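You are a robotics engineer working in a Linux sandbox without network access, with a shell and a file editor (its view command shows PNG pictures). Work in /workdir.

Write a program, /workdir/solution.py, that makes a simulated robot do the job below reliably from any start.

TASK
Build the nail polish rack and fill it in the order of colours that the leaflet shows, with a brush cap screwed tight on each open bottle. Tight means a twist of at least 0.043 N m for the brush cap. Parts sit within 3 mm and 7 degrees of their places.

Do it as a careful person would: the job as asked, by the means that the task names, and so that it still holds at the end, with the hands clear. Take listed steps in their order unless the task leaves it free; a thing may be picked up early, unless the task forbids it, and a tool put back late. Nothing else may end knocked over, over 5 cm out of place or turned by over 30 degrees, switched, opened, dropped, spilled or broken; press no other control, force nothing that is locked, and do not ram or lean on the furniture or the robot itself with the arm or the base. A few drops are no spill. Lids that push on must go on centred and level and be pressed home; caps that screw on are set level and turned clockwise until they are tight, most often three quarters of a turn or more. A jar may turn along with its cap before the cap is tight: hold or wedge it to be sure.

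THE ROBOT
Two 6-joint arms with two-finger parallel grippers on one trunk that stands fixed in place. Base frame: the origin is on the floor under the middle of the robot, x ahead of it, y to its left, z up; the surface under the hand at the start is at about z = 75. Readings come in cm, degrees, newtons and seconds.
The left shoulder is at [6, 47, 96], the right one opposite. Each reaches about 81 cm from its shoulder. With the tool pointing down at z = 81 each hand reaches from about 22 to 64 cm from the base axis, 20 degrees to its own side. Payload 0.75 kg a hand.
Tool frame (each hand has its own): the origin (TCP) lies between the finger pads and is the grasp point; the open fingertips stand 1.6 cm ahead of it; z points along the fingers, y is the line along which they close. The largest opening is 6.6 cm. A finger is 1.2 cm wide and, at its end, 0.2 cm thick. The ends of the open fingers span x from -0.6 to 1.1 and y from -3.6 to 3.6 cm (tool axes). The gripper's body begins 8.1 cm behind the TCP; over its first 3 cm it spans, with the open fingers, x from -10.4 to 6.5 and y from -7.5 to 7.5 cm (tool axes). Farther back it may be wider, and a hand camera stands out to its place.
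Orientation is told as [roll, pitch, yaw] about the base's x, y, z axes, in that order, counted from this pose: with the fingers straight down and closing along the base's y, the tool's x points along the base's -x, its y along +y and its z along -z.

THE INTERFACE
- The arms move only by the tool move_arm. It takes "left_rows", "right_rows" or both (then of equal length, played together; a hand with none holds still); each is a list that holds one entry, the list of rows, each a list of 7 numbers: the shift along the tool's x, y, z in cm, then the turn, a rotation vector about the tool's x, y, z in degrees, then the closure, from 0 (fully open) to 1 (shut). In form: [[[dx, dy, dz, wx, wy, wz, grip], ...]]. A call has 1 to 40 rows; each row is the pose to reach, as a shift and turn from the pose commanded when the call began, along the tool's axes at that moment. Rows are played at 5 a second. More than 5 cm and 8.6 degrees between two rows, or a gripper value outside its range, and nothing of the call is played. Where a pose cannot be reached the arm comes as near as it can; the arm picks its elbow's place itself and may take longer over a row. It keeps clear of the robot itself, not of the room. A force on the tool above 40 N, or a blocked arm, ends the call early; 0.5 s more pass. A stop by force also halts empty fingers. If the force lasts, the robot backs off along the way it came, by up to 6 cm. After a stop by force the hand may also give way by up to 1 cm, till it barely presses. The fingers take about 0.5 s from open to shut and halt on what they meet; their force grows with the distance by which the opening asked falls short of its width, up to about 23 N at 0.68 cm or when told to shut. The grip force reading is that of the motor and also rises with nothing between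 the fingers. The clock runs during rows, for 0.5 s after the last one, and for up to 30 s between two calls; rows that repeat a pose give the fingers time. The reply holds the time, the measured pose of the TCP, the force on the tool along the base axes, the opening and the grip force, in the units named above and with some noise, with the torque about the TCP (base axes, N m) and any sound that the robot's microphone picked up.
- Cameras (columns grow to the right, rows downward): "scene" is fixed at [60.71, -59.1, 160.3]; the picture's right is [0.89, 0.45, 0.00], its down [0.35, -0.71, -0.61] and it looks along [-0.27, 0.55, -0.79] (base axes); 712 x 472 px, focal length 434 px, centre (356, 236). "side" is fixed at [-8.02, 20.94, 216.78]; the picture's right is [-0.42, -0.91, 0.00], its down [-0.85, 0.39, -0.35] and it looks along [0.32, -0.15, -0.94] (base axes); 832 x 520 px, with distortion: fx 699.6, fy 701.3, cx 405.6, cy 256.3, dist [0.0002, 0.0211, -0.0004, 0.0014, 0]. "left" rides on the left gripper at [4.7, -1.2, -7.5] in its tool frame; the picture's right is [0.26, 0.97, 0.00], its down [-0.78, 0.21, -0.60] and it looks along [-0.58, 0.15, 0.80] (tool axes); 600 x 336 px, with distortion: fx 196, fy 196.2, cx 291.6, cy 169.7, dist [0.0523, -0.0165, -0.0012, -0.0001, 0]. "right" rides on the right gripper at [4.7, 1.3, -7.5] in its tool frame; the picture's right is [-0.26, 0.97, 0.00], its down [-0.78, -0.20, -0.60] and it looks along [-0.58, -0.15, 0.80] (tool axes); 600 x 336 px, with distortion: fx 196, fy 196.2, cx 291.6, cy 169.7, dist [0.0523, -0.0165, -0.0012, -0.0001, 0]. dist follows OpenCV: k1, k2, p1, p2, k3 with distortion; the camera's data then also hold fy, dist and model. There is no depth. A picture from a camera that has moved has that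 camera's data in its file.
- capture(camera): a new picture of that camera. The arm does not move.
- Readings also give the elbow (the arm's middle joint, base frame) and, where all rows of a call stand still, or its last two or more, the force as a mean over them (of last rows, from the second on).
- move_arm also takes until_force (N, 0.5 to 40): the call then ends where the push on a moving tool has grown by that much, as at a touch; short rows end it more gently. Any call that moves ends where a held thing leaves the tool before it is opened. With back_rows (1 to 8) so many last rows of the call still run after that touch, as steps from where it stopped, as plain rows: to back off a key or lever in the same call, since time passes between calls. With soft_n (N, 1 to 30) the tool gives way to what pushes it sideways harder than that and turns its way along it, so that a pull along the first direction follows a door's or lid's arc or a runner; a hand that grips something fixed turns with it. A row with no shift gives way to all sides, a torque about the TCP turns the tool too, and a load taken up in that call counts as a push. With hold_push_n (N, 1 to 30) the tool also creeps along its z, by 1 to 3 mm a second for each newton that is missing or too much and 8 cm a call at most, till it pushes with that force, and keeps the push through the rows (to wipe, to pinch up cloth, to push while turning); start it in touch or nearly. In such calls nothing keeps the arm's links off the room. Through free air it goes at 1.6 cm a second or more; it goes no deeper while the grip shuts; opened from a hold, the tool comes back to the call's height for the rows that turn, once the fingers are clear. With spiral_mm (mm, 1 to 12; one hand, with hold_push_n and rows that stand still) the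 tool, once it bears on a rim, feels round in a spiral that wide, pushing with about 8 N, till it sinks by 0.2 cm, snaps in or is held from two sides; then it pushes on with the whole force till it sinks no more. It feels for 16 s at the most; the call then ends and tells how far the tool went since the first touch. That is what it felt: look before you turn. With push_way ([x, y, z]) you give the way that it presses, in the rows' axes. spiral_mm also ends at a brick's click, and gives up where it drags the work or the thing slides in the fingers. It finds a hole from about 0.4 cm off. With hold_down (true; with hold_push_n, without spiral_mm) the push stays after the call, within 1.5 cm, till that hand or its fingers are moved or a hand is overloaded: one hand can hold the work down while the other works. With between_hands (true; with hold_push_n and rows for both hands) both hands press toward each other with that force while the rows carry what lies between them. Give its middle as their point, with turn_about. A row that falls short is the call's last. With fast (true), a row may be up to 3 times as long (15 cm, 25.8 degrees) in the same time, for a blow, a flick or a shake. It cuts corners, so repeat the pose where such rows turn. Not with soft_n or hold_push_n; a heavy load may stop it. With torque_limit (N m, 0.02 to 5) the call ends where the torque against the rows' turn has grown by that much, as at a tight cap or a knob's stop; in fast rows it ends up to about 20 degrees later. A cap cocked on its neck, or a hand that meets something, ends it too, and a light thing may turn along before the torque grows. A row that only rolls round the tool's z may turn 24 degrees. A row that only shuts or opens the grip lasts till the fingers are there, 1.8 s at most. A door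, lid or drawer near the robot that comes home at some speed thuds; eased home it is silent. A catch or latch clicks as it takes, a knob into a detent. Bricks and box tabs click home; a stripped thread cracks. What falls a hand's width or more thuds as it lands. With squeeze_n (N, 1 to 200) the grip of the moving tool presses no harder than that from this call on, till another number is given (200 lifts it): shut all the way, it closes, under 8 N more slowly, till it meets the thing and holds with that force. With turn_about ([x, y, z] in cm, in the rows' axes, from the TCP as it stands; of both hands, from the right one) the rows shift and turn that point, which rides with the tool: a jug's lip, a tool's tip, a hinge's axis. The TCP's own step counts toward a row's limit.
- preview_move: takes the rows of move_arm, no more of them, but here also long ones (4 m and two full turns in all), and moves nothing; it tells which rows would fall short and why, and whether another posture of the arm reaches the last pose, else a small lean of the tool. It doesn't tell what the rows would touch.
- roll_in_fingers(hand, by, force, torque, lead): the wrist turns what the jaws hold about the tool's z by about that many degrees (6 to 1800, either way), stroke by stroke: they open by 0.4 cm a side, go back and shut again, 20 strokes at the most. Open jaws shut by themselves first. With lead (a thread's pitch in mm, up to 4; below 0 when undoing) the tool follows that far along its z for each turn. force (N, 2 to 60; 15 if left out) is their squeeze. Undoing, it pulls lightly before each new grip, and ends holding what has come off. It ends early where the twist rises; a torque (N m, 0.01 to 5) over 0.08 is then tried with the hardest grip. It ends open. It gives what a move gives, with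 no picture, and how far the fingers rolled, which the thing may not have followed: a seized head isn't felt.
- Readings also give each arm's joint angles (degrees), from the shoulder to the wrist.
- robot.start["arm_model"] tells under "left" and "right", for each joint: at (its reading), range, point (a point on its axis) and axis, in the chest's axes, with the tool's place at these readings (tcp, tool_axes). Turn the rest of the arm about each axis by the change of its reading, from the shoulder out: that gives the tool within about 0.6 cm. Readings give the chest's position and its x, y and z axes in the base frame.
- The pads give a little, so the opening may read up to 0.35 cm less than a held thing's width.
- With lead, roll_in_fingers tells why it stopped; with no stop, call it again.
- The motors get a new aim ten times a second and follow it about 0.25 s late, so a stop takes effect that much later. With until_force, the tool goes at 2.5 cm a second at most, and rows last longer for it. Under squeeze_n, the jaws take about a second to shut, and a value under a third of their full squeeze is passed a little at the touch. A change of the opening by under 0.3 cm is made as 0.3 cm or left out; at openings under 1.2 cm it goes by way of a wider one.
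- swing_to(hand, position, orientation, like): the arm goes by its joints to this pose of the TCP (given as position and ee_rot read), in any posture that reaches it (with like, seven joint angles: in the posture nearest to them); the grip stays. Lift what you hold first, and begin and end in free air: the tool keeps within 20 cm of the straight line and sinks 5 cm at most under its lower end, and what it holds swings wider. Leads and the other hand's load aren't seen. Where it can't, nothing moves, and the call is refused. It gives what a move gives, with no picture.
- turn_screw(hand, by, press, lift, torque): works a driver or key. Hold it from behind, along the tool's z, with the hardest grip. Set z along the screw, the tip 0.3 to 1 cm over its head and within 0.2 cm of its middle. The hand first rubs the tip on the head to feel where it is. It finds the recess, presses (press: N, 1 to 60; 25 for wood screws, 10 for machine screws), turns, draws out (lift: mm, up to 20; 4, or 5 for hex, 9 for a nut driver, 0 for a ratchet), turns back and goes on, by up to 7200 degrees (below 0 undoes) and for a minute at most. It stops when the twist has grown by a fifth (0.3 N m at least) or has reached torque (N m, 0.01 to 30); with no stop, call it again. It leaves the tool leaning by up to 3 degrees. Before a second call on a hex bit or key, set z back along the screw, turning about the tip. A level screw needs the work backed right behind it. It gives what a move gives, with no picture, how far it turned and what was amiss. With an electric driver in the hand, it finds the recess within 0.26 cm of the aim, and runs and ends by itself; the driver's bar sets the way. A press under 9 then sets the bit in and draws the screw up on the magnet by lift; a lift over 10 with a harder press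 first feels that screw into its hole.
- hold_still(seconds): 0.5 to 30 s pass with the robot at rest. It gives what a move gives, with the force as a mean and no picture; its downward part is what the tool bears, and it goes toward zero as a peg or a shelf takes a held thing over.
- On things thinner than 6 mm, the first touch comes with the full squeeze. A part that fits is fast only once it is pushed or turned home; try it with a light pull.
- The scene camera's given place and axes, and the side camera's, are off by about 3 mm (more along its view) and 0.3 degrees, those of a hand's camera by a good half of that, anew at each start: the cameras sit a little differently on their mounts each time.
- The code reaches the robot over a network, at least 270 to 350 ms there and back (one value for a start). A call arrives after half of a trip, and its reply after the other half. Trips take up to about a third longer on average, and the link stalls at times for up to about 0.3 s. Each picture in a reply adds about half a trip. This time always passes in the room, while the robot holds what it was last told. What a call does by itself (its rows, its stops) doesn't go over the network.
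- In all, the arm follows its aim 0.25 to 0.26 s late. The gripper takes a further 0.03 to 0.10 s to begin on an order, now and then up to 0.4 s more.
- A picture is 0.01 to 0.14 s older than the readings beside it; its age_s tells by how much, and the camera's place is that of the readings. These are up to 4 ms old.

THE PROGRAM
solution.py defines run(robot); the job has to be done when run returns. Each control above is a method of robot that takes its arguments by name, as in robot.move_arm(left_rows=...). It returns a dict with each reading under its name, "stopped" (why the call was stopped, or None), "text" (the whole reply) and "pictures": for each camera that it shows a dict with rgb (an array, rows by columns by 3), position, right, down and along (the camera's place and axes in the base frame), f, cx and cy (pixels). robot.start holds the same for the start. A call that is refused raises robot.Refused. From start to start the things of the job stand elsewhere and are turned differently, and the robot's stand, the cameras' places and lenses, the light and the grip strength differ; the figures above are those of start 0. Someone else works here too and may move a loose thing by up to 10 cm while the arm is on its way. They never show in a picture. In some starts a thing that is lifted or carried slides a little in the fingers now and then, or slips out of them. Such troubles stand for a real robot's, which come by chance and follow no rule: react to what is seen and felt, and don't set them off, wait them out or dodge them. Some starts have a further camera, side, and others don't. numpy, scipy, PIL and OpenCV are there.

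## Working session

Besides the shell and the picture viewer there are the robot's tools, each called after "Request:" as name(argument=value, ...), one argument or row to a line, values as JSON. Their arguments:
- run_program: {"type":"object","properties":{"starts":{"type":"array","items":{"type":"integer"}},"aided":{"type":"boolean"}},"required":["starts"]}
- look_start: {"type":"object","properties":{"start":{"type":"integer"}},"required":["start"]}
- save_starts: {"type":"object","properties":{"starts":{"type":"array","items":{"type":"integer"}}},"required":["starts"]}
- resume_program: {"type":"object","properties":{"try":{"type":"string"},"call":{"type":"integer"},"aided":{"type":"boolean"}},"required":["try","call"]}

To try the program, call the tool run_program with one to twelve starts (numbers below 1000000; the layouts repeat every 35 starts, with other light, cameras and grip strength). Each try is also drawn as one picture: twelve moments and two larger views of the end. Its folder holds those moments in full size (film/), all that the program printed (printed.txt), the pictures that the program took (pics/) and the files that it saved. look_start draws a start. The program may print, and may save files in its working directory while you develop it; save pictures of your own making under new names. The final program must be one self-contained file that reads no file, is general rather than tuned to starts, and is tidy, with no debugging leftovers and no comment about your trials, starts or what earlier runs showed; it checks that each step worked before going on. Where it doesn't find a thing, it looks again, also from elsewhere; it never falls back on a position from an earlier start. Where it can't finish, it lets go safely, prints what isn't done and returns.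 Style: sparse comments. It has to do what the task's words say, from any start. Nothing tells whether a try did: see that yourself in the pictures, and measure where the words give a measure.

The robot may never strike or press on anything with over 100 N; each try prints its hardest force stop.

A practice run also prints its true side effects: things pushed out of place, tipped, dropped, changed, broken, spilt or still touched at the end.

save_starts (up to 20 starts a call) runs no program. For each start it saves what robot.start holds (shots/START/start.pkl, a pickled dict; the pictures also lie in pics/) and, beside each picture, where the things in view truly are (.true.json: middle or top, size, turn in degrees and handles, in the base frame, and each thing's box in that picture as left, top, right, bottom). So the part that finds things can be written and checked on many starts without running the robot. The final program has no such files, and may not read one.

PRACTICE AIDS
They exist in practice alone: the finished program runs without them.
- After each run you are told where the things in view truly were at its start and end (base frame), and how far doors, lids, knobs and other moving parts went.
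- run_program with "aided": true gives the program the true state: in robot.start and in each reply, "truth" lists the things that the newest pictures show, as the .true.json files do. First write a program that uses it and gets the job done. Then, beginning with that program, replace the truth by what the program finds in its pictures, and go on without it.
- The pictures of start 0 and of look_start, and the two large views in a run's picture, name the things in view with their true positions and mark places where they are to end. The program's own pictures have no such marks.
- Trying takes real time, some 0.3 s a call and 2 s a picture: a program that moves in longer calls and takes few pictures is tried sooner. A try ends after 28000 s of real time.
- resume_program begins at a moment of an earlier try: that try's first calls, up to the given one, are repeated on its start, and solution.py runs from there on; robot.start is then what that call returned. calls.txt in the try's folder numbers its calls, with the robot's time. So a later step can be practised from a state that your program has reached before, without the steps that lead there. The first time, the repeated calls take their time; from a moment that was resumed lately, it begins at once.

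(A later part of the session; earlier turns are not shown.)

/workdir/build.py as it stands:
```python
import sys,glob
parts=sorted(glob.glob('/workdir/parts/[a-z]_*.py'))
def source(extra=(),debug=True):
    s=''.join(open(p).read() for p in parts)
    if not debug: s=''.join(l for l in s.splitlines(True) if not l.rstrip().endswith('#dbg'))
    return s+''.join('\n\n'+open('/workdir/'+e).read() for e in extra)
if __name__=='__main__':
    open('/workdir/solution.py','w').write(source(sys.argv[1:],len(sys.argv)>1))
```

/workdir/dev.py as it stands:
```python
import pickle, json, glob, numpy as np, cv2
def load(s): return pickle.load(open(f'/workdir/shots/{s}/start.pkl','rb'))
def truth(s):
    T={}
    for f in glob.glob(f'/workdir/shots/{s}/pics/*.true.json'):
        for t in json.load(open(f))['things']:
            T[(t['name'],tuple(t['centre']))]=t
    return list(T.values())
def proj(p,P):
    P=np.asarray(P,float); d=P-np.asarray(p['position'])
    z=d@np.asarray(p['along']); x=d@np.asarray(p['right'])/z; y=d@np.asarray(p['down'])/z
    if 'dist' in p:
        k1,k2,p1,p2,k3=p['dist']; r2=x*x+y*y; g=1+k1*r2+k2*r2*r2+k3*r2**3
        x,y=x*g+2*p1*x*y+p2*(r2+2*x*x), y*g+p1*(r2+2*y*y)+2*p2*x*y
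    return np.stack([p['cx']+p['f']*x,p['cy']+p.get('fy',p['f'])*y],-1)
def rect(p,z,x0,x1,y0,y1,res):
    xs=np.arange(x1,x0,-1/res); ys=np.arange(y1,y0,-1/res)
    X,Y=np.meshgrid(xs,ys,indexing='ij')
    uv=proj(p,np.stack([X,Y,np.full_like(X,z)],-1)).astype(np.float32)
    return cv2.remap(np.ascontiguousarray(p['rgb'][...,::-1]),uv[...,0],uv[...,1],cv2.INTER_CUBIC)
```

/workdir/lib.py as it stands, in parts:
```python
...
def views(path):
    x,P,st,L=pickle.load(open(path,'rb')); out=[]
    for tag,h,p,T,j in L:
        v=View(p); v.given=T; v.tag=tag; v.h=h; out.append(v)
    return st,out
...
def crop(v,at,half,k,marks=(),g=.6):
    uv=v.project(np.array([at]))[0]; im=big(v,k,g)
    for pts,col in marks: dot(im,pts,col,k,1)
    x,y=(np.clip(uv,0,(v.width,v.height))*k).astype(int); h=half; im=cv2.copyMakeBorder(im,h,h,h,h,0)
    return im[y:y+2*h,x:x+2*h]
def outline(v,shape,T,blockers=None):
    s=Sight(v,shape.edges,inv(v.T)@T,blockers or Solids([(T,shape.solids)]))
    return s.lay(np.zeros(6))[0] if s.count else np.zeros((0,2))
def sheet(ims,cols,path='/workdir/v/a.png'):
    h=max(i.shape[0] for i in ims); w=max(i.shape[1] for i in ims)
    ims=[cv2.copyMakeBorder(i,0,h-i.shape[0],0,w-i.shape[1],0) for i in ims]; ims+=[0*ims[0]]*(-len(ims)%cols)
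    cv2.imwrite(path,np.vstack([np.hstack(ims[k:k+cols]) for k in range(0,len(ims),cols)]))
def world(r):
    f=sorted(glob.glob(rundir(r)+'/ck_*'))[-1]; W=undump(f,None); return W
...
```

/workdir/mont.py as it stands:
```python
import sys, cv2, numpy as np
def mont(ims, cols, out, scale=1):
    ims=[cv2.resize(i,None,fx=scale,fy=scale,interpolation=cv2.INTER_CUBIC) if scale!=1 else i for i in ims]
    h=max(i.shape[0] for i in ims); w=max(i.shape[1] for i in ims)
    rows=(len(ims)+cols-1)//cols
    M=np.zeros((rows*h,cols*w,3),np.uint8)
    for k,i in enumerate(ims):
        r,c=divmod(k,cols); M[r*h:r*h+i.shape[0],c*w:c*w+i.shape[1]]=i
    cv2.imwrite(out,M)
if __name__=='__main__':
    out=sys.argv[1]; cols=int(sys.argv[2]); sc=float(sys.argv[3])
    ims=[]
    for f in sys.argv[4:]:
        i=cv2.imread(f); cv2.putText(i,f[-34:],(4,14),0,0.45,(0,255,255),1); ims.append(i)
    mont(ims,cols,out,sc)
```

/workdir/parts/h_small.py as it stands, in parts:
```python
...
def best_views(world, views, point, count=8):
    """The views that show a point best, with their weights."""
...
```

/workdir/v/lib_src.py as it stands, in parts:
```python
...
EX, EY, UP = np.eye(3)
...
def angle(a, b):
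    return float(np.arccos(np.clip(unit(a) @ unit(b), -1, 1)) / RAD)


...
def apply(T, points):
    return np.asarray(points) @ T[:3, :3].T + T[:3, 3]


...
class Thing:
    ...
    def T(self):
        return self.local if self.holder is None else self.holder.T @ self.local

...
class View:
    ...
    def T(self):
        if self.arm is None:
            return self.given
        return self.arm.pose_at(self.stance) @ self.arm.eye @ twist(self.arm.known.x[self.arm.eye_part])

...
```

Request:
run_program(
  starts=[1,3,5,8,9,12,14,17,18,19,20,21],
  aided=true,
)

```text
start 1: the program ran to its end; ended at 190 s after 72 calls; force stops 0; side effects: none; picture: runs/039_start1/film.png
truly, at the start (base frame, cm): polish rack base middle [36.6, 0.1, 75.7], turned 94.0 degrees; stepped side middle [31.3, 21.0, 80.1], turned -94.0 degrees; stepped side middle [46.4, 19.8, 80.1], turned -94.0 degrees; pocket tier middle [30.6, 36.1, 76.4], turned -94.0 degrees; pocket tier middle [39.5, 35.4, 76.4], turned -94.0 degrees; pocket tier middle [53.6, 29.7, 76.4], turned -176.0 degrees; polish bottle middle [31.9, -34.2, 79.1], turned 1.0 degrees; polish bottle middle [45.1, -17.2, 79.1], turned -24.0 degrees; polish bottle middle [54.0, -30.1, 79.1], turned -131.0 degrees; polish bottle middle [25.3, -49.3, 76.3], turned -35.0 degrees; polish bottle middle [38.8, -12.9, 76.3], turned 160.0 degrees; polish bottle middle [31.8, -16.9, 79.1], turned 84.0 degrees; polish bottle middle [44.3, -26.5, 78.0], turned 163.0 degrees; polish bottle middle [43.8, -31.5, 78.0], turned 71.0 degrees; polish bottle middle [31.8, -24.7, 78.0], turned -117.0 degrees; brush cap middle [54.6, -18.5, 76.5], turned 104.0 degrees
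truly, at the end (base frame, cm): polish rack base middle [36.6, 0.1, 75.7], turned 94.0 degrees; stepped side middle [31.3, 21.0, 80.1], turned -94.0 degrees; stepped side middle [46.4, 19.8, 80.1], turned -94.0 degrees; pocket tier middle [30.6, 36.1, 76.4], turned -94.0 degrees; pocket tier middle [39.5, 35.4, 76.4], turned -94.0 degrees; pocket tier middle [53.6, 29.7, 76.4], turned -176.0 degrees; polish bottle middle [31.9, -34.2, 79.1], turned 1.0 degrees; polish bottle middle [45.1, -17.2, 79.1], turned -24.0 degrees; polish bottle middle [54.0, -30.1, 79.1], turned -131.0 degrees; polish bottle middle [25.3, -49.3, 76.3], turned -35.0 degrees; polish bottle middle [38.8, -12.9, 76.3], turned 160.0 degrees; polish bottle middle [31.8, -16.9, 79.1], turned 84.0 degrees; polish bottle middle [44.3, -26.5, 78.0], turned 163.0 degrees; polish bottle middle [43.8, -31.5, 78.0], turned 71.0 degrees; polish bottle middle [31.8, -24.7, 78.0], turned -117.0 degrees; brush cap middle [54.6, -18.5, 76.5], turned 104.0 degrees

start 3: the program ran to its end; ended at 183 s after 70 calls; force stops 0; side effects: none; picture: runs/039_start3/film.png
truly, at the start (base frame, cm): polish rack base middle [45.5, -0.8, 75.7], turned -98.0 degrees; stepped side middle [36.3, 21.5, 80.1], turned -91.0 degrees; stepped side middle [51.5, 21.3, 80.1], turned -91.0 degrees; pocket tier middle [36.6, 37.0, 76.4], turned -94.0 degrees; pocket tier middle [43.6, 36.4, 76.4], turned -91.0 degrees; pocket tier middle [58.4, 36.9, 76.4], turned -21.0 degrees; polish bottle middle [35.0, -10.9, 76.3], turned 125.0 degrees; polish bottle middle [42.8, -21.3, 79.1], turned -7.0 degrees; polish bottle middle [33.1, -42.5, 79.1], turned -96.0 degrees; polish bottle middle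 [47.2, -34.6, 79.1], turned 31.0 degrees; polish bottle middle [71.7, -31.5, 77.4], turned 36.0 degrees; polish bottle middle [50.0, -25.1, 79.1], turned -157.0 degrees; polish bottle middle [53.7, -37.9, 78.0], turned 150.0 degrees; polish bottle middle [43.7, -43.2, 78.0], turned 62.0 degrees; polish bottle middle [63.0, -30.5, 76.3], turned -157.0 degrees; brush cap middle [60.8, -21.3, 75.9], turned -42.0 degrees
truly, at the end (base frame, cm): polish rack base middle [45.5, -0.8, 75.7], turned -98.0 degrees; stepped side middle [36.3, 21.5, 80.1], turned -91.0 degrees; stepped side middle [51.5, 21.3, 80.1], turned -91.0 degrees; pocket tier middle [36.6, 37.0, 76.4], turned -94.0 degrees; pocket tier middle [43.6, 36.4, 76.4], turned -91.0 degrees; pocket tier middle [58.4, 36.9, 76.4], turned -21.0 degrees; polish bottle middle [35.0, -10.9, 76.3], turned 125.0 degrees; polish bottle middle [42.8, -21.3, 79.1], turned -7.0 degrees; polish bottle middle [33.1, -42.5, 79.1], turned -96.0 degrees; polish bottle middle [47.2, -34.6, 79.1], turned 31.0 degrees; polish bottle middle [71.7, -31.5, 77.4], turned 36.0 degrees; polish bottle middle [50.0, -25.1, 79.1], turned -157.0 degrees; polish bottle middle [53.7, -37.9, 78.0], turned 150.0 degrees; polish bottle middle [43.7, -43.2, 78.0], turned 62.0 degrees; polish bottle middle [63.0, -30.5, 76.3], turned -157.0 degrees; brush cap middle [60.8, -21.3, 75.9], turned -42.0 degrees

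start 5: the program ran to its end; ended at 175 s after 70 calls; force stops 0; side effects: none; picture: runs/039_start5/film.png
truly, at the start (base frame, cm): polish rack base middle [35.8, -3.4, 75.7], turned -90.0 degrees; stepped side middle [27.8, 15.4, 80.1], turned -90.0 degrees; stepped side middle [43.0, 15.3, 80.1], turned -90.0 degrees; pocket tier middle [26.0, 30.4, 76.4], turned -90.0 degrees; pocket tier middle [35.0, 30.4, 76.4], turned -90.0 degrees; pocket tier middle [47.2, 34.0, 76.4], turned 140.0 degrees; polish bottle middle [35.4, -37.7, 79.1], turned -108.0 degrees; polish bottle middle [19.9, -52.8, 76.3], turned 68.0 degrees; polish bottle middle [29.0, -46.6, 79.1], turned -57.0 degrees; polish bottle middle [36.4, -31.6, 79.1], turned -1.0 degrees; polish bottle middle [25.5, -41.6, 78.0], turned 98.0 degrees; polish bottle middle [38.3, -43.3, 79.1], turned 29.0 degrees; polish bottle middle [50.7, -45.1, 77.7], turned -127.0 degrees; polish bottle middle [32.7, -17.1, 76.3], turned 41.0 degrees; polish bottle middle [28.6, -32.4, 78.0], turned 169.0 degrees; brush cap middle [45.7, -17.1, 75.9], turned -127.0 degrees
truly, at the end (base frame, cm): polish rack base middle [35.8, -3.4, 75.7], turned -90.0 degrees; stepped side middle [27.8, 15.4, 80.1], turned -90.0 degrees; stepped side middle [43.0, 15.3, 80.1], turned -90.0 degrees; pocket tier middle [26.0, 30.4, 76.4], turned -90.0 degrees; pocket tier middle [35.0, 30.4, 76.4], turned -90.0 degrees; pocket tier middle [47.2, 34.0, 76.4], turned 140.0 degrees; polish bottle middle [35.4, -37.7, 79.1], turned -108.0 degrees; polish bottle middle [19.9, -52.8, 76.3], turned 68.0 degrees; polish bottle middle [29.0, -46.6, 79.1], turned -57.0 degrees; polish bottle middle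 [36.4, -31.6, 79.1], turned -1.0 degrees; polish bottle middle [25.5, -41.6, 78.0], turned 98.0 degrees; polish bottle middle [38.3, -43.3, 79.1], turned 29.0 degrees; polish bottle middle [50.7, -45.1, 77.7], turned -127.0 degrees; polish bottle middle [32.7, -17.1, 76.3], turned 41.0 degrees; polish bottle middle [28.6, -32.4, 78.0], turned 169.0 degrees; brush cap middle [45.7, -17.1, 75.9], turned -127.0 degrees

start 8: the program ran to its end; ended at 216 s after 95 calls; force stops 0; side effects: none; picture: runs/039_start8/film.png
truly, at the start (base frame, cm): polish rack base middle [34.4, -6.1, 75.7], turned -97.0 degrees; stepped side middle [27.0, 10.0, 80.1], turned -91.0 degrees; stepped side middle [42.2, 9.7, 80.1], turned -91.0 degrees; pocket tier middle [27.5, 33.9, 76.4], turned -102.0 degrees; pocket tier middle [34.5, 24.9, 76.4], turned -91.0 degrees; pocket tier middle [46.8, 25.3, 76.4], turned 45.0 degrees; polish bottle middle [29.1, -52.1, 79.1], turned 54.0 degrees; polish bottle middle [43.4, -41.1, 79.1], turned -33.0 degrees; polish bottle middle [38.1, -25.6, 79.1], turned 40.0 degrees; polish bottle middle [23.4, -34.6, 79.1], turned -3.0 degrees; polish bottle middle [21.3, -23.8, 77.6], turned -158.0 degrees; polish bottle middle [37.5, -46.9, 79.1], turned -156.0 degrees; polish bottle middle [30.8, -41.2, 78.0], turned 42.0 degrees; polish bottle middle [24.4, -29.7, 78.0], turned -79.0 degrees; polish bottle middle [31.7, -35.4, 78.0], turned -141.0 degrees; brush cap middle [48.8, -24.7, 75.9], turned 151.0 degrees
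truly, at the end (base frame, cm): polish rack base middle [34.4, -6.1, 75.7], turned -97.0 degrees; stepped side middle [27.0, 10.0, 80.1], turned -91.0 degrees; stepped side middle [42.2, 9.7, 80.1], turned -91.0 degrees; pocket tier middle [27.5, 33.9, 76.4], turned -102.0 degrees; pocket tier middle [34.5, 24.9, 76.4], turned -91.0 degrees; pocket tier middle [46.8, 25.3, 76.4], turned 45.0 degrees; polish bottle middle [29.1, -52.1, 79.1], turned 54.0 degrees; polish bottle middle [43.4, -41.1, 79.1], turned -33.0 degrees; polish bottle middle [38.1, -25.6, 79.1], turned 40.0 degrees; polish bottle middle [23.4, -34.6, 79.1], turned -3.0 degrees; polish bottle middle [21.3, -23.8, 77.6], turned -158.0 degrees; polish bottle middle [37.5, -46.9, 79.1], turned -156.0 degrees; polish bottle middle [30.8, -41.2, 78.0], turned 42.0 degrees; polish bottle middle [24.4, -29.7, 78.0], turned -79.0 degrees; polish bottle middle [31.7, -35.4, 78.0], turned -141.0 degrees; brush cap middle [48.8, -24.7, 75.9], turned 151.0 degrees

start 9: the program ran to its end; ended at 162 s after 70 calls; force stops 0; side effects: none; picture: runs/039_start9/film.png
truly, at the start (base frame, cm): polish rack base middle [46.3, 0.5, 75.7], turned -74.0 degrees; stepped side middle [41.4, 21.1, 80.1], turned -90.0 degrees; stepped side middle [56.6, 21.0, 80.1], turned -90.0 degrees; pocket tier middle [37.7, 33.6, 76.4], turned -89.0 degrees; pocket tier middle [50.2, 40.7, 76.4], turned -87.0 degrees; pocket tier middle [68.5, 32.3, 76.2], turned -149.0 degrees; polish bottle middle [41.9, -49.6, 76.3], turned -33.0 degrees; polish bottle middle [46.8, -21.8, 79.1], turned 79.0 degrees; polish bottle middle [40.6, -25.8, 79.1], turned 121.0 degrees; polish bottle middle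 [63.8, -30.7, 79.1], turned 114.0 degrees; polish bottle middle [50.0, -26.2, 78.0], turned -1.0 degrees; polish bottle middle [49.1, -39.5, 79.1], turned -93.0 degrees; polish bottle middle [39.7, -43.1, 78.0], turned -177.0 degrees; polish bottle middle [51.4, -31.3, 78.0], turned 8.0 degrees; polish bottle middle [40.9, -32.7, 78.0], turned -130.0 degrees; brush cap middle [60.7, -14.8, 76.5], turned -179.0 degrees
truly, at the end (base frame, cm): polish rack base middle [46.3, 0.5, 75.7], turned -74.0 degrees; stepped side middle [41.4, 21.1, 80.1], turned -90.0 degrees; stepped side middle [56.6, 21.0, 80.1], turned -90.0 degrees; pocket tier middle [37.7, 33.6, 76.4], turned -89.0 degrees; pocket tier middle [50.2, 40.7, 76.4], turned -87.0 degrees; pocket tier middle [68.5, 32.3, 76.2], turned -149.0 degrees; polish bottle middle [41.9, -49.6, 76.3], turned -33.0 degrees; polish bottle middle [46.8, -21.8, 79.1], turned 79.0 degrees; polish bottle middle [40.6, -25.8, 79.1], turned 121.0 degrees; polish bottle middle [63.8, -30.7, 79.1], turned 114.0 degrees; polish bottle middle [50.0, -26.2, 78.0], turned -1.0 degrees; polish bottle middle [49.1, -39.5, 79.1], turned -93.0 degrees; polish bottle middle [39.7, -43.1, 78.0], turned -177.0 degrees; polish bottle middle [51.4, -31.3, 78.0], turned 8.0 degrees; polish bottle middle [40.9, -32.7, 78.0], turned -130.0 degrees; brush cap middle [60.7, -14.8, 76.5], turned -179.0 degrees

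start 12: the program ran to its end; ended at 174 s after 71 calls; force stops 0; side effects: none; picture: runs/039_start12/film.png
truly, at the start (base frame, cm): polish rack base middle [36.5, 1.1, 75.7], turned 119.0 degrees; stepped side middle [33.9, 20.7, 80.1], turned -89.0 degrees; stepped side middle [49.1, 21.0, 80.1], turned -89.0 degrees; pocket tier middle [33.8, 41.8, 76.4], turned -84.0 degrees; pocket tier middle [40.7, 35.8, 76.4], turned -89.0 degrees; pocket tier middle [54.5, 36.2, 76.4], turned -2.0 degrees; polish bottle middle [42.0, -33.1, 79.1], turned 156.0 degrees; polish bottle middle [41.4, -11.3, 76.3], turned -118.0 degrees; polish bottle middle [26.1, -40.0, 79.1], turned -41.0 degrees; polish bottle middle [39.8, -37.8, 79.1], turned 167.0 degrees; polish bottle middle [25.9, -20.2, 78.0], turned 86.0 degrees; polish bottle middle [24.6, -24.7, 79.1], turned -72.0 degrees; polish bottle middle [42.9, -25.6, 78.0], turned -101.0 degrees; polish bottle middle [45.2, -16.0, 78.0], turned 28.0 degrees; polish bottle middle [35.9, -33.0, 78.0], turned -70.0 degrees; brush cap middle [53.6, -16.0, 76.7], turned 129.0 degrees
truly, at the end (base frame, cm): polish rack base middle [36.5, 1.1, 75.7], turned 119.0 degrees; stepped side middle [33.9, 20.7, 80.1], turned -89.0 degrees; stepped side middle [49.1, 21.0, 80.1], turned -89.0 degrees; pocket tier middle [33.8, 41.8, 76.4], turned -84.0 degrees; pocket tier middle [40.7, 35.8, 76.4], turned -89.0 degrees; pocket tier middle [54.5, 36.2, 76.4], turned -2.0 degrees; polish bottle middle [42.0, -33.1, 79.1], turned 156.0 degrees; polish bottle middle [41.4, -11.3, 76.3], turned -118.0 degrees; polish bottle middle [26.1, -40.0, 79.1], turned -41.0 degrees; polish bottle middle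 [39.8, -37.8, 79.1], turned 167.0 degrees; polish bottle middle [25.9, -20.2, 78.0], turned 86.0 degrees; polish bottle middle [24.6, -24.7, 79.1], turned -72.0 degrees; polish bottle middle [42.9, -25.6, 78.0], turned -101.0 degrees; polish bottle middle [45.2, -16.0, 78.0], turned 28.0 degrees; polish bottle middle [35.9, -33.0, 78.0], turned -70.0 degrees; brush cap middle [53.6, -16.0, 76.7], turned 129.0 degrees

start 14: the program ran to its end; ended at 179 s after 71 calls; force stops 0; side effects: none; picture: runs/039_start14/film.png
truly, at the start (base frame, cm): polish rack base middle [49.8, 2.8, 75.7], turned -102.0 degrees; stepped side middle [37.7, 20.4, 80.1], turned -92.0 degrees; stepped side middle [52.9, 20.0, 80.1], turned -92.0 degrees; pocket tier middle [36.2, 35.5, 76.4], turned -92.0 degrees; pocket tier middle [45.2, 35.2, 76.4], turned -92.0 degrees; pocket tier middle [54.2, 35.0, 76.4], turned -92.0 degrees; polish bottle middle [47.9, -11.7, 76.3], turned 67.0 degrees; polish bottle middle [34.1, -29.8, 79.1], turned 132.0 degrees; polish bottle middle [51.9, -31.7, 79.1], turned -121.0 degrees; polish bottle middle [42.7, -26.6, 79.1], turned -15.0 degrees; polish bottle middle [33.6, -24.7, 78.0], turned -44.0 degrees; polish bottle middle [44.3, -33.5, 79.1], turned 149.0 degrees; polish bottle middle [43.3, -41.0, 78.0], turned 176.0 degrees; polish bottle middle [32.1, -44.7, 77.7], turned 133.0 degrees; polish bottle middle [53.0, -40.5, 78.0], turned -91.0 degrees; brush cap middle [54.9, -12.6, 75.9], turned 153.0 degrees
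truly, at the end (base frame, cm): polish rack base middle [49.8, 2.8, 75.7], turned -102.0 degrees; stepped side middle [37.7, 20.4, 80.1], turned -92.0 degrees; stepped side middle [52.9, 20.0, 80.1], turned -92.0 degrees; pocket tier middle [36.2, 35.5, 76.4], turned -92.0 degrees; pocket tier middle [45.2, 35.2, 76.4], turned -92.0 degrees; pocket tier middle [54.2, 35.0, 76.4], turned -92.0 degrees; polish bottle middle [47.9, -11.7, 76.3], turned 67.0 degrees; polish bottle middle [34.1, -29.8, 79.1], turned 132.0 degrees; polish bottle middle [51.9, -31.7, 79.1], turned -121.0 degrees; polish bottle middle [42.7, -26.6, 79.1], turned -15.0 degrees; polish bottle middle [33.6, -24.7, 78.0], turned -44.0 degrees; polish bottle middle [44.3, -33.5, 79.1], turned 149.0 degrees; polish bottle middle [43.3, -41.0, 78.0], turned 176.0 degrees; polish bottle middle [32.1, -44.7, 77.7], turned 133.0 degrees; polish bottle middle [53.0, -40.5, 78.0], turned -91.0 degrees; brush cap middle [54.9, -12.6, 75.9], turned 153.0 degrees

start 17: the program ran to its end; ended at 176 s after 71 calls; force stops 0; side effects: none; picture: runs/039_start17/film.png
truly, at the start (base frame, cm): polish rack base middle [46.1, 4.2, 75.7], turned -95.0 degrees; stepped side middle [36.0, 24.6, 80.1], turned -90.0 degrees; stepped side middle [51.2, 24.7, 80.1], turned -90.0 degrees; pocket tier middle [30.6, 47.4, 76.4], turned 89.0 degrees; pocket tier middle [43.2, 46.8, 76.4], turned -73.0 degrees; pocket tier middle [58.8, 38.2, 76.4], turned 101.0 degrees; polish bottle middle [40.6, -18.1, 79.1], turned 78.0 degrees; polish bottle middle [30.8, -5.3, 76.3], turned -93.0 degrees; polish bottle middle [44.5, -10.9, 79.1], turned -77.0 degrees; polish bottle middle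 [27.4, -43.5, 76.3], turned -14.0 degrees; polish bottle middle [51.8, -28.7, 78.0], turned -70.0 degrees; polish bottle middle [42.8, -32.6, 79.1], turned 35.0 degrees; polish bottle middle [59.9, -29.6, 77.7], turned -138.0 degrees; polish bottle middle [47.1, -27.1, 78.0], turned -19.0 degrees; polish bottle middle [34.9, -37.1, 78.0], turned -139.0 degrees; brush cap middle [52.6, -12.0, 76.5], turned -164.0 degrees
truly, at the end (base frame, cm): polish rack base middle [46.1, 4.2, 75.7], turned -95.0 degrees; stepped side middle [36.0, 24.6, 80.1], turned -90.0 degrees; stepped side middle [51.2, 24.7, 80.1], turned -90.0 degrees; pocket tier middle [30.6, 47.4, 76.4], turned 89.0 degrees; pocket tier middle [43.2, 46.8, 76.4], turned -73.0 degrees; pocket tier middle [58.8, 38.2, 76.4], turned 101.0 degrees; polish bottle middle [40.6, -18.1, 79.1], turned 78.0 degrees; polish bottle middle [30.8, -5.3, 76.3], turned -93.0 degrees; polish bottle middle [44.5, -10.9, 79.1], turned -77.0 degrees; polish bottle middle [27.4, -43.5, 76.3], turned -14.0 degrees; polish bottle middle [51.8, -28.7, 78.0], turned -70.0 degrees; polish bottle middle [42.8, -32.6, 79.1], turned 35.0 degrees; polish bottle middle [59.9, -29.6, 77.7], turned -138.0 degrees; polish bottle middle [47.1, -27.1, 78.0], turned -19.0 degrees; polish bottle middle [34.9, -37.1, 78.0], turned -139.0 degrees; brush cap middle [52.6, -12.0, 76.5], turned -164.0 degrees

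start 18: the program ran to its end; ended at 179 s after 73 calls; force stops 0; side effects: none; picture: runs/039_start18/film.png
truly, at the start (base frame, cm): polish rack base middle [42.6, 13.4, 75.7], turned 94.0 degrees; stepped side middle [37.4, 29.2, 80.1], turned -88.0 degrees; stepped side middle [52.6, 29.8, 80.1], turned -88.0 degrees; pocket tier middle [36.3, 51.2, 76.4], turned 82.0 degrees; pocket tier middle [44.0, 44.5, 76.4], turned -88.0 degrees; pocket tier middle [64.9, 36.8, 76.2], turned 2.0 degrees; polish bottle middle [33.5, -14.1, 79.1], turned 169.0 degrees; polish bottle middle [60.5, -23.7, 78.5], turned 65.0 degrees; polish bottle middle [34.2, -21.4, 79.1], turned 53.0 degrees; polish bottle middle [47.4, -9.4, 79.1], turned 171.0 degrees; polish bottle middle [37.4, -2.5, 76.3], turned -23.0 degrees; polish bottle middle [43.3, -17.3, 79.1], turned -18.0 degrees; polish bottle middle [31.0, -31.0, 78.0], turned -150.0 degrees; polish bottle middle [29.9, -1.7, 76.3], turned 5.0 degrees; polish bottle middle [48.1, -26.0, 78.0], turned 66.0 degrees; brush cap middle [50.4, -2.4, 75.9], turned -124.0 degrees
truly, at the end (base frame, cm): polish rack base middle [42.6, 13.4, 75.7], turned 94.0 degrees; stepped side middle [37.4, 29.2, 80.1], turned -88.0 degrees; stepped side middle [52.6, 29.8, 80.1], turned -88.0 degrees; pocket tier middle [36.3, 51.2, 76.4], turned 82.0 degrees; pocket tier middle [44.0, 44.5, 76.4], turned -88.0 degrees; pocket tier middle [64.9, 36.8, 76.2], turned 2.0 degrees; polish bottle middle [33.5, -14.1, 79.1], turned 169.0 degrees; polish bottle middle [60.5, -23.7, 78.5], turned 65.0 degrees; polish bottle middle [34.2, -21.4, 79.1], turned 53.0 degrees; polish bottle middle [47.4, -9.4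, 79.1], turned 171.0 degrees; polish bottle middle [37.4, -2.5, 76.3], turned -23.0 degrees; polish bottle middle [43.3, -17.3, 79.1], turned -18.0 degrees; polish bottle middle [31.0, -31.0, 78.0], turned -150.0 degrees; polish bottle middle [29.9, -1.7, 76.3], turned 5.0 degrees; polish bottle middle [48.1, -26.0, 78.0], turned 66.0 degrees; brush cap middle [50.4, -2.4, 75.9], turned -124.0 degrees

start 19: the program ran to its end; ended at 186 s after 72 calls; force stops 0; side effects: none; picture: runs/039_start19/film.png
truly, at the start (base frame, cm): polish rack base middle [42.7, 6.5, 75.7], turned -87.0 degrees; stepped side middle [36.9, 24.5, 80.1], turned -90.0 degrees; stepped side middle [52.1, 24.5, 80.1], turned -90.0 degrees; pocket tier middle [35.0, 47.2, 76.4], turned 102.0 degrees; pocket tier middle [44.0, 39.5, 76.4], turned -90.0 degrees; pocket tier middle [58.8, 36.1, 76.4], turned -4.0 degrees; polish bottle middle [35.5, -12.8, 79.1], turned 88.0 degrees; polish bottle middle [59.4, -37.4, 79.1], turned 144.0 degrees; polish bottle middle [30.7, -33.8, 79.1], turned 18.0 degrees; polish bottle middle [53.6, -22.7, 79.1], turned -29.0 degrees; polish bottle middle [34.5, -19.3, 78.0], turned -2.0 degrees; polish bottle middle [39.6, -20.7, 79.1], turned -123.0 degrees; polish bottle middle [41.0, -40.2, 77.7], turned -67.0 degrees; polish bottle middle [29.8, -20.0, 78.0], turned 107.0 degrees; polish bottle middle [44.1, -25.9, 78.0], turned 169.0 degrees; brush cap middle [55.5, -8.1, 75.9], turned -77.0 degrees
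truly, at the end (base frame, cm): polish rack base middle [42.7, 6.5, 75.7], turned -87.0 degrees; stepped side middle [36.9, 24.5, 80.1], turned -90.0 degrees; stepped side middle [52.1, 24.5, 80.1], turned -90.0 degrees; pocket tier middle [35.0, 47.2, 76.4], turned 102.0 degrees; pocket tier middle [44.0, 39.5, 76.4], turned -90.0 degrees; pocket tier middle [58.8, 36.1, 76.4], turned -4.0 degrees; polish bottle middle [35.5, -12.8, 79.1], turned 88.0 degrees; polish bottle middle [59.4, -37.4, 79.1], turned 144.0 degrees; polish bottle middle [30.7, -33.8, 79.1], turned 18.0 degrees; polish bottle middle [53.6, -22.7, 79.1], turned -29.0 degrees; polish bottle middle [34.5, -19.3, 78.0], turned -2.0 degrees; polish bottle middle [39.6, -20.7, 79.1], turned -123.0 degrees; polish bottle middle [41.0, -40.2, 77.7], turned -67.0 degrees; polish bottle middle [29.8, -20.0, 78.0], turned 107.0 degrees; polish bottle middle [44.1, -25.9, 78.0], turned 169.0 degrees; brush cap middle [55.5, -8.1, 75.9], turned -77.0 degrees

start 20: the program ran to its end; ended at 186 s after 70 calls; force stops 0; side effects: none; picture: runs/039_start20/film.png
truly, at the start (base frame, cm): polish rack base middle [43.7, -6.2, 75.7], turned -91.0 degrees; stepped side middle [37.7, 16.4, 80.1], turned -92.0 degrees; stepped side middle [52.9, 15.9, 80.1], turned -92.0 degrees; pocket tier middle [37.7, 35.4, 76.4], turned -94.0 degrees; pocket tier middle [45.3, 31.2, 76.4], turned -92.0 degrees; pocket tier middle [56.4, 31.9, 76.4], turned 109.0 degrees; polish bottle middle [35.7, -23.7, 79.1], turned -52.0 degrees; polish bottle middle [63.8, -41.0, 76.3], turned 146.0 degrees; polish bottle middle [27.1, -53.9, 76.3], turned -33.0 degrees; polish bottle middle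 [47.1, -29.2, 79.1], turned 148.0 degrees; polish bottle middle [31.8, -36.8, 78.0], turned -150.0 degrees; polish bottle middle [32.9, -42.1, 79.1], turned -144.0 degrees; polish bottle middle [46.4, -48.0, 78.0], turned -164.0 degrees; polish bottle middle [30.2, -30.4, 78.0], turned 178.0 degrees; polish bottle middle [50.9, -39.4, 78.0], turned -4.0 degrees; brush cap middle [59.0, -16.6, 75.9], turned -105.0 degrees
truly, at the end (base frame, cm): polish rack base middle [43.7, -6.2, 75.7], turned -91.0 degrees; stepped side middle [37.7, 16.4, 80.1], turned -92.0 degrees; stepped side middle [52.9, 15.9, 80.1], turned -92.0 degrees; pocket tier middle [37.7, 35.4, 76.4], turned -94.0 degrees; pocket tier middle [45.3, 31.2, 76.4], turned -92.0 degrees; pocket tier middle [56.4, 31.9, 76.4], turned 109.0 degrees; polish bottle middle [35.7, -23.7, 79.1], turned -52.0 degrees; polish bottle middle [63.8, -41.0, 76.3], turned 146.0 degrees; polish bottle middle [27.1, -53.9, 76.3], turned -33.0 degrees; polish bottle middle [47.1, -29.2, 79.1], turned 148.0 degrees; polish bottle middle [31.8, -36.8, 78.0], turned -150.0 degrees; polish bottle middle [32.9, -42.1, 79.1], turned -144.0 degrees; polish bottle middle [46.4, -48.0, 78.0], turned -164.0 degrees; polish bottle middle [30.2, -30.4, 78.0], turned 178.0 degrees; polish bottle middle [50.9, -39.4, 78.0], turned -4.0 degrees; brush cap middle [59.0, -16.6, 75.9], turned -105.0 degrees

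start 21: the program ran to its end; ended at 176 s after 71 calls; force stops 0; side effects: none; picture: runs/039_start21/film.png
truly, at the start (base frame, cm): polish rack base middle [37.5, 4.9, 75.7], turned -74.0 degrees; stepped side middle [32.3, 24.2, 80.1], turned -88.0 degrees; stepped side middle [47.5, 24.8, 80.1], turned -88.0 degrees; pocket tier middle [29.2, 43.7, 76.4], turned -74.0 degrees; pocket tier middle [38.8, 39.5, 76.4], turned -88.0 degrees; pocket tier middle [49.1, 36.6, 76.4], turned -97.0 degrees; polish bottle middle [44.7, -20.4, 79.1], turned 13.0 degrees; polish bottle middle [51.3, -23.8, 79.1], turned -112.0 degrees; polish bottle middle [32.1, -37.3, 79.1], turned -2.0 degrees; polish bottle middle [39.9, -7.1, 76.9], turned -90.0 degrees; polish bottle middle [31.8, -23.0, 78.0], turned 94.0 degrees; polish bottle middle [47.2, -28.2, 79.1], turned 5.0 degrees; polish bottle middle [37.0, -25.9, 78.0], turned 130.0 degrees; polish bottle middle [30.7, -10.8, 78.0], turned -45.0 degrees; polish bottle middle [41.9, -35.5, 78.0], turned -88.0 degrees; brush cap middle [55.3, -13.4, 75.9], turned -75.0 degrees
truly, at the end (base frame, cm): polish rack base middle [37.5, 4.9, 75.7], turned -74.0 degrees; stepped side middle [32.3, 24.2, 80.1], turned -88.0 degrees; stepped side middle [47.5, 24.8, 80.1], turned -88.0 degrees; pocket tier middle [29.2, 43.7, 76.4], turned -74.0 degrees; pocket tier middle [38.8, 39.5, 76.4], turned -88.0 degrees; pocket tier middle [49.1, 36.6, 76.4], turned -97.0 degrees; polish bottle middle [44.7, -20.4, 79.1], turned 13.0 degrees; polish bottle middle [51.3, -23.8, 79.1], turned -112.0 degrees; polish bottle middle [32.1, -37.3, 79.1], turned -2.0 degrees; polish bottle middle [39.9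, -7.1, 76.9], turned -90.0 degrees; polish bottle middle [31.8, -23.0, 78.0], turned 94.0 degrees; polish bottle middle [47.2, -28.2, 79.1], turned 5.0 degrees; polish bottle middle [37.0, -25.9, 78.0], turned 130.0 degrees; polish bottle middle [30.7, -10.8, 78.0], turned -45.0 degrees; polish bottle middle [41.9, -35.5, 78.0], turned -88.0 degrees; brush cap middle [55.3, -13.4, 75.9], turned -75.0 degrees
```

```bash
cd /workdir; for d in runs/039_*; do echo "$d $(grep -c 'RES ok' $d/log.txt) $(grep ORDER $d/log.txt)"; grep -E "BAD|find .* False|Error|stopped" $d/log.txt | cut -c1-150; done
```

```text
runs/039_start1 15 ORDER pupibrgrteblreorye 4
runs/039_start12 15 ORDER pupibrgrteblreorye 4
runs/039_start14 15 ORDER pupibrgrteblreorye 4
runs/039_start17 15 ORDER pupibrgrteblreorye 4
runs/039_start18 15 ORDER pupibrgrteblreorye 4
runs/039_start19 15 ORDER pupibrgrteblreorye 4
runs/039_start20 15 ORDER pupibrgrteblreorye 4
runs/039_start21 15 ORDER pupibrgrteblreorye 4
runs/039_start3 15 ORDER pupibrgrteblreorye 4
runs/039_start5 15 ORDER pupibrgrteblreorye 4
runs/039_start8 15 ORDER pupibrgrteblreorye 4
find teal bottle False [   0.    0. -100.] 0.00
find teal bottle False [   0.    0. -100.] 0.00
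runs/039_start9 15 ORDER pupibrgrteblreorye 4
```

```bash
cd /workdir && ./lg 039_start8 "teal|ck" | head -20; ./py - <<'E'
from lib import *
W=world('039_start8'); V=W.views[1]; b=[t for t in W.things if t.colour=='teal'][0]; at=apply(b.T,(0,0,2)); print(W.edge,at,angle(b.T[:3,2],UP))
W.things.remove(b); ims=[]
for v,w in best_views(W,V,at,6): print(w); ims.append(crop(v,at,130,4,[(outline(v,b.shape,b.T),(0,255,0))],g=.8))
sheet(ims,6)
E
```

```text
leaflet [.31 .6 .27 .28 .56 .25 .38 .86 .39] ['purple', 'pink', 'brown', 'green', 'teal', 'blue', 'red', 'orange', 'yellow']
 pinned teal bottle [1.02 .96 .95 .95] .93 .28
 pinned teal bottle [1.02 .96 .95 .95] .89 .24
 pinned teal bottle [1.02 .96 .95 .95] .94 .29
 pinned teal bottle [1.08 1. .99 .97] 1.02 .24
 pinned teal bottle [1.08 1. .99 .97] .86 .24
 pinned teal bottle [1.08 1. .99 .97] .97 .26
 pinned teal bottle [.91 .87 .86 .76] .89 .29
 pinned teal bottle [.91 .87 .86 .76] .83 .33
 pinned teal bottle [.91 .87 .86 .76] .80 .24
find teal bottle False [. . -100.] .00
 pinned teal bottle [.87 .85 .84 .78] .82 .25
 pinned teal bottle [.87 .85 .84 .78] .74 .34
 pinned teal bottle [.87 .85 .84 .78] .80 .26
 pinned teal bottle [.89 .89 .88 .86] .81 .31
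 pinned teal bottle [.89 .89 .88 .86] .84 .26
 pinned teal bottle [.89 .89 .88 .86] .77 .37
 pinned teal bottle [.96 .92 .9 .9 ] .78 .25
 pinned teal bottle [.96 .92 .9 .9 ] .76 .20
 pinned teal bottle [.96 .92 .9 .9 ] .81 .18
16.39575531490408 [ 20.98 -24.12  77.29] 19.264062844277927
0.9728194067544056
0.8562786239009008
0.8283686812051931
0.7798979366267165
0.7483279752890858
0.15145280688236323
```

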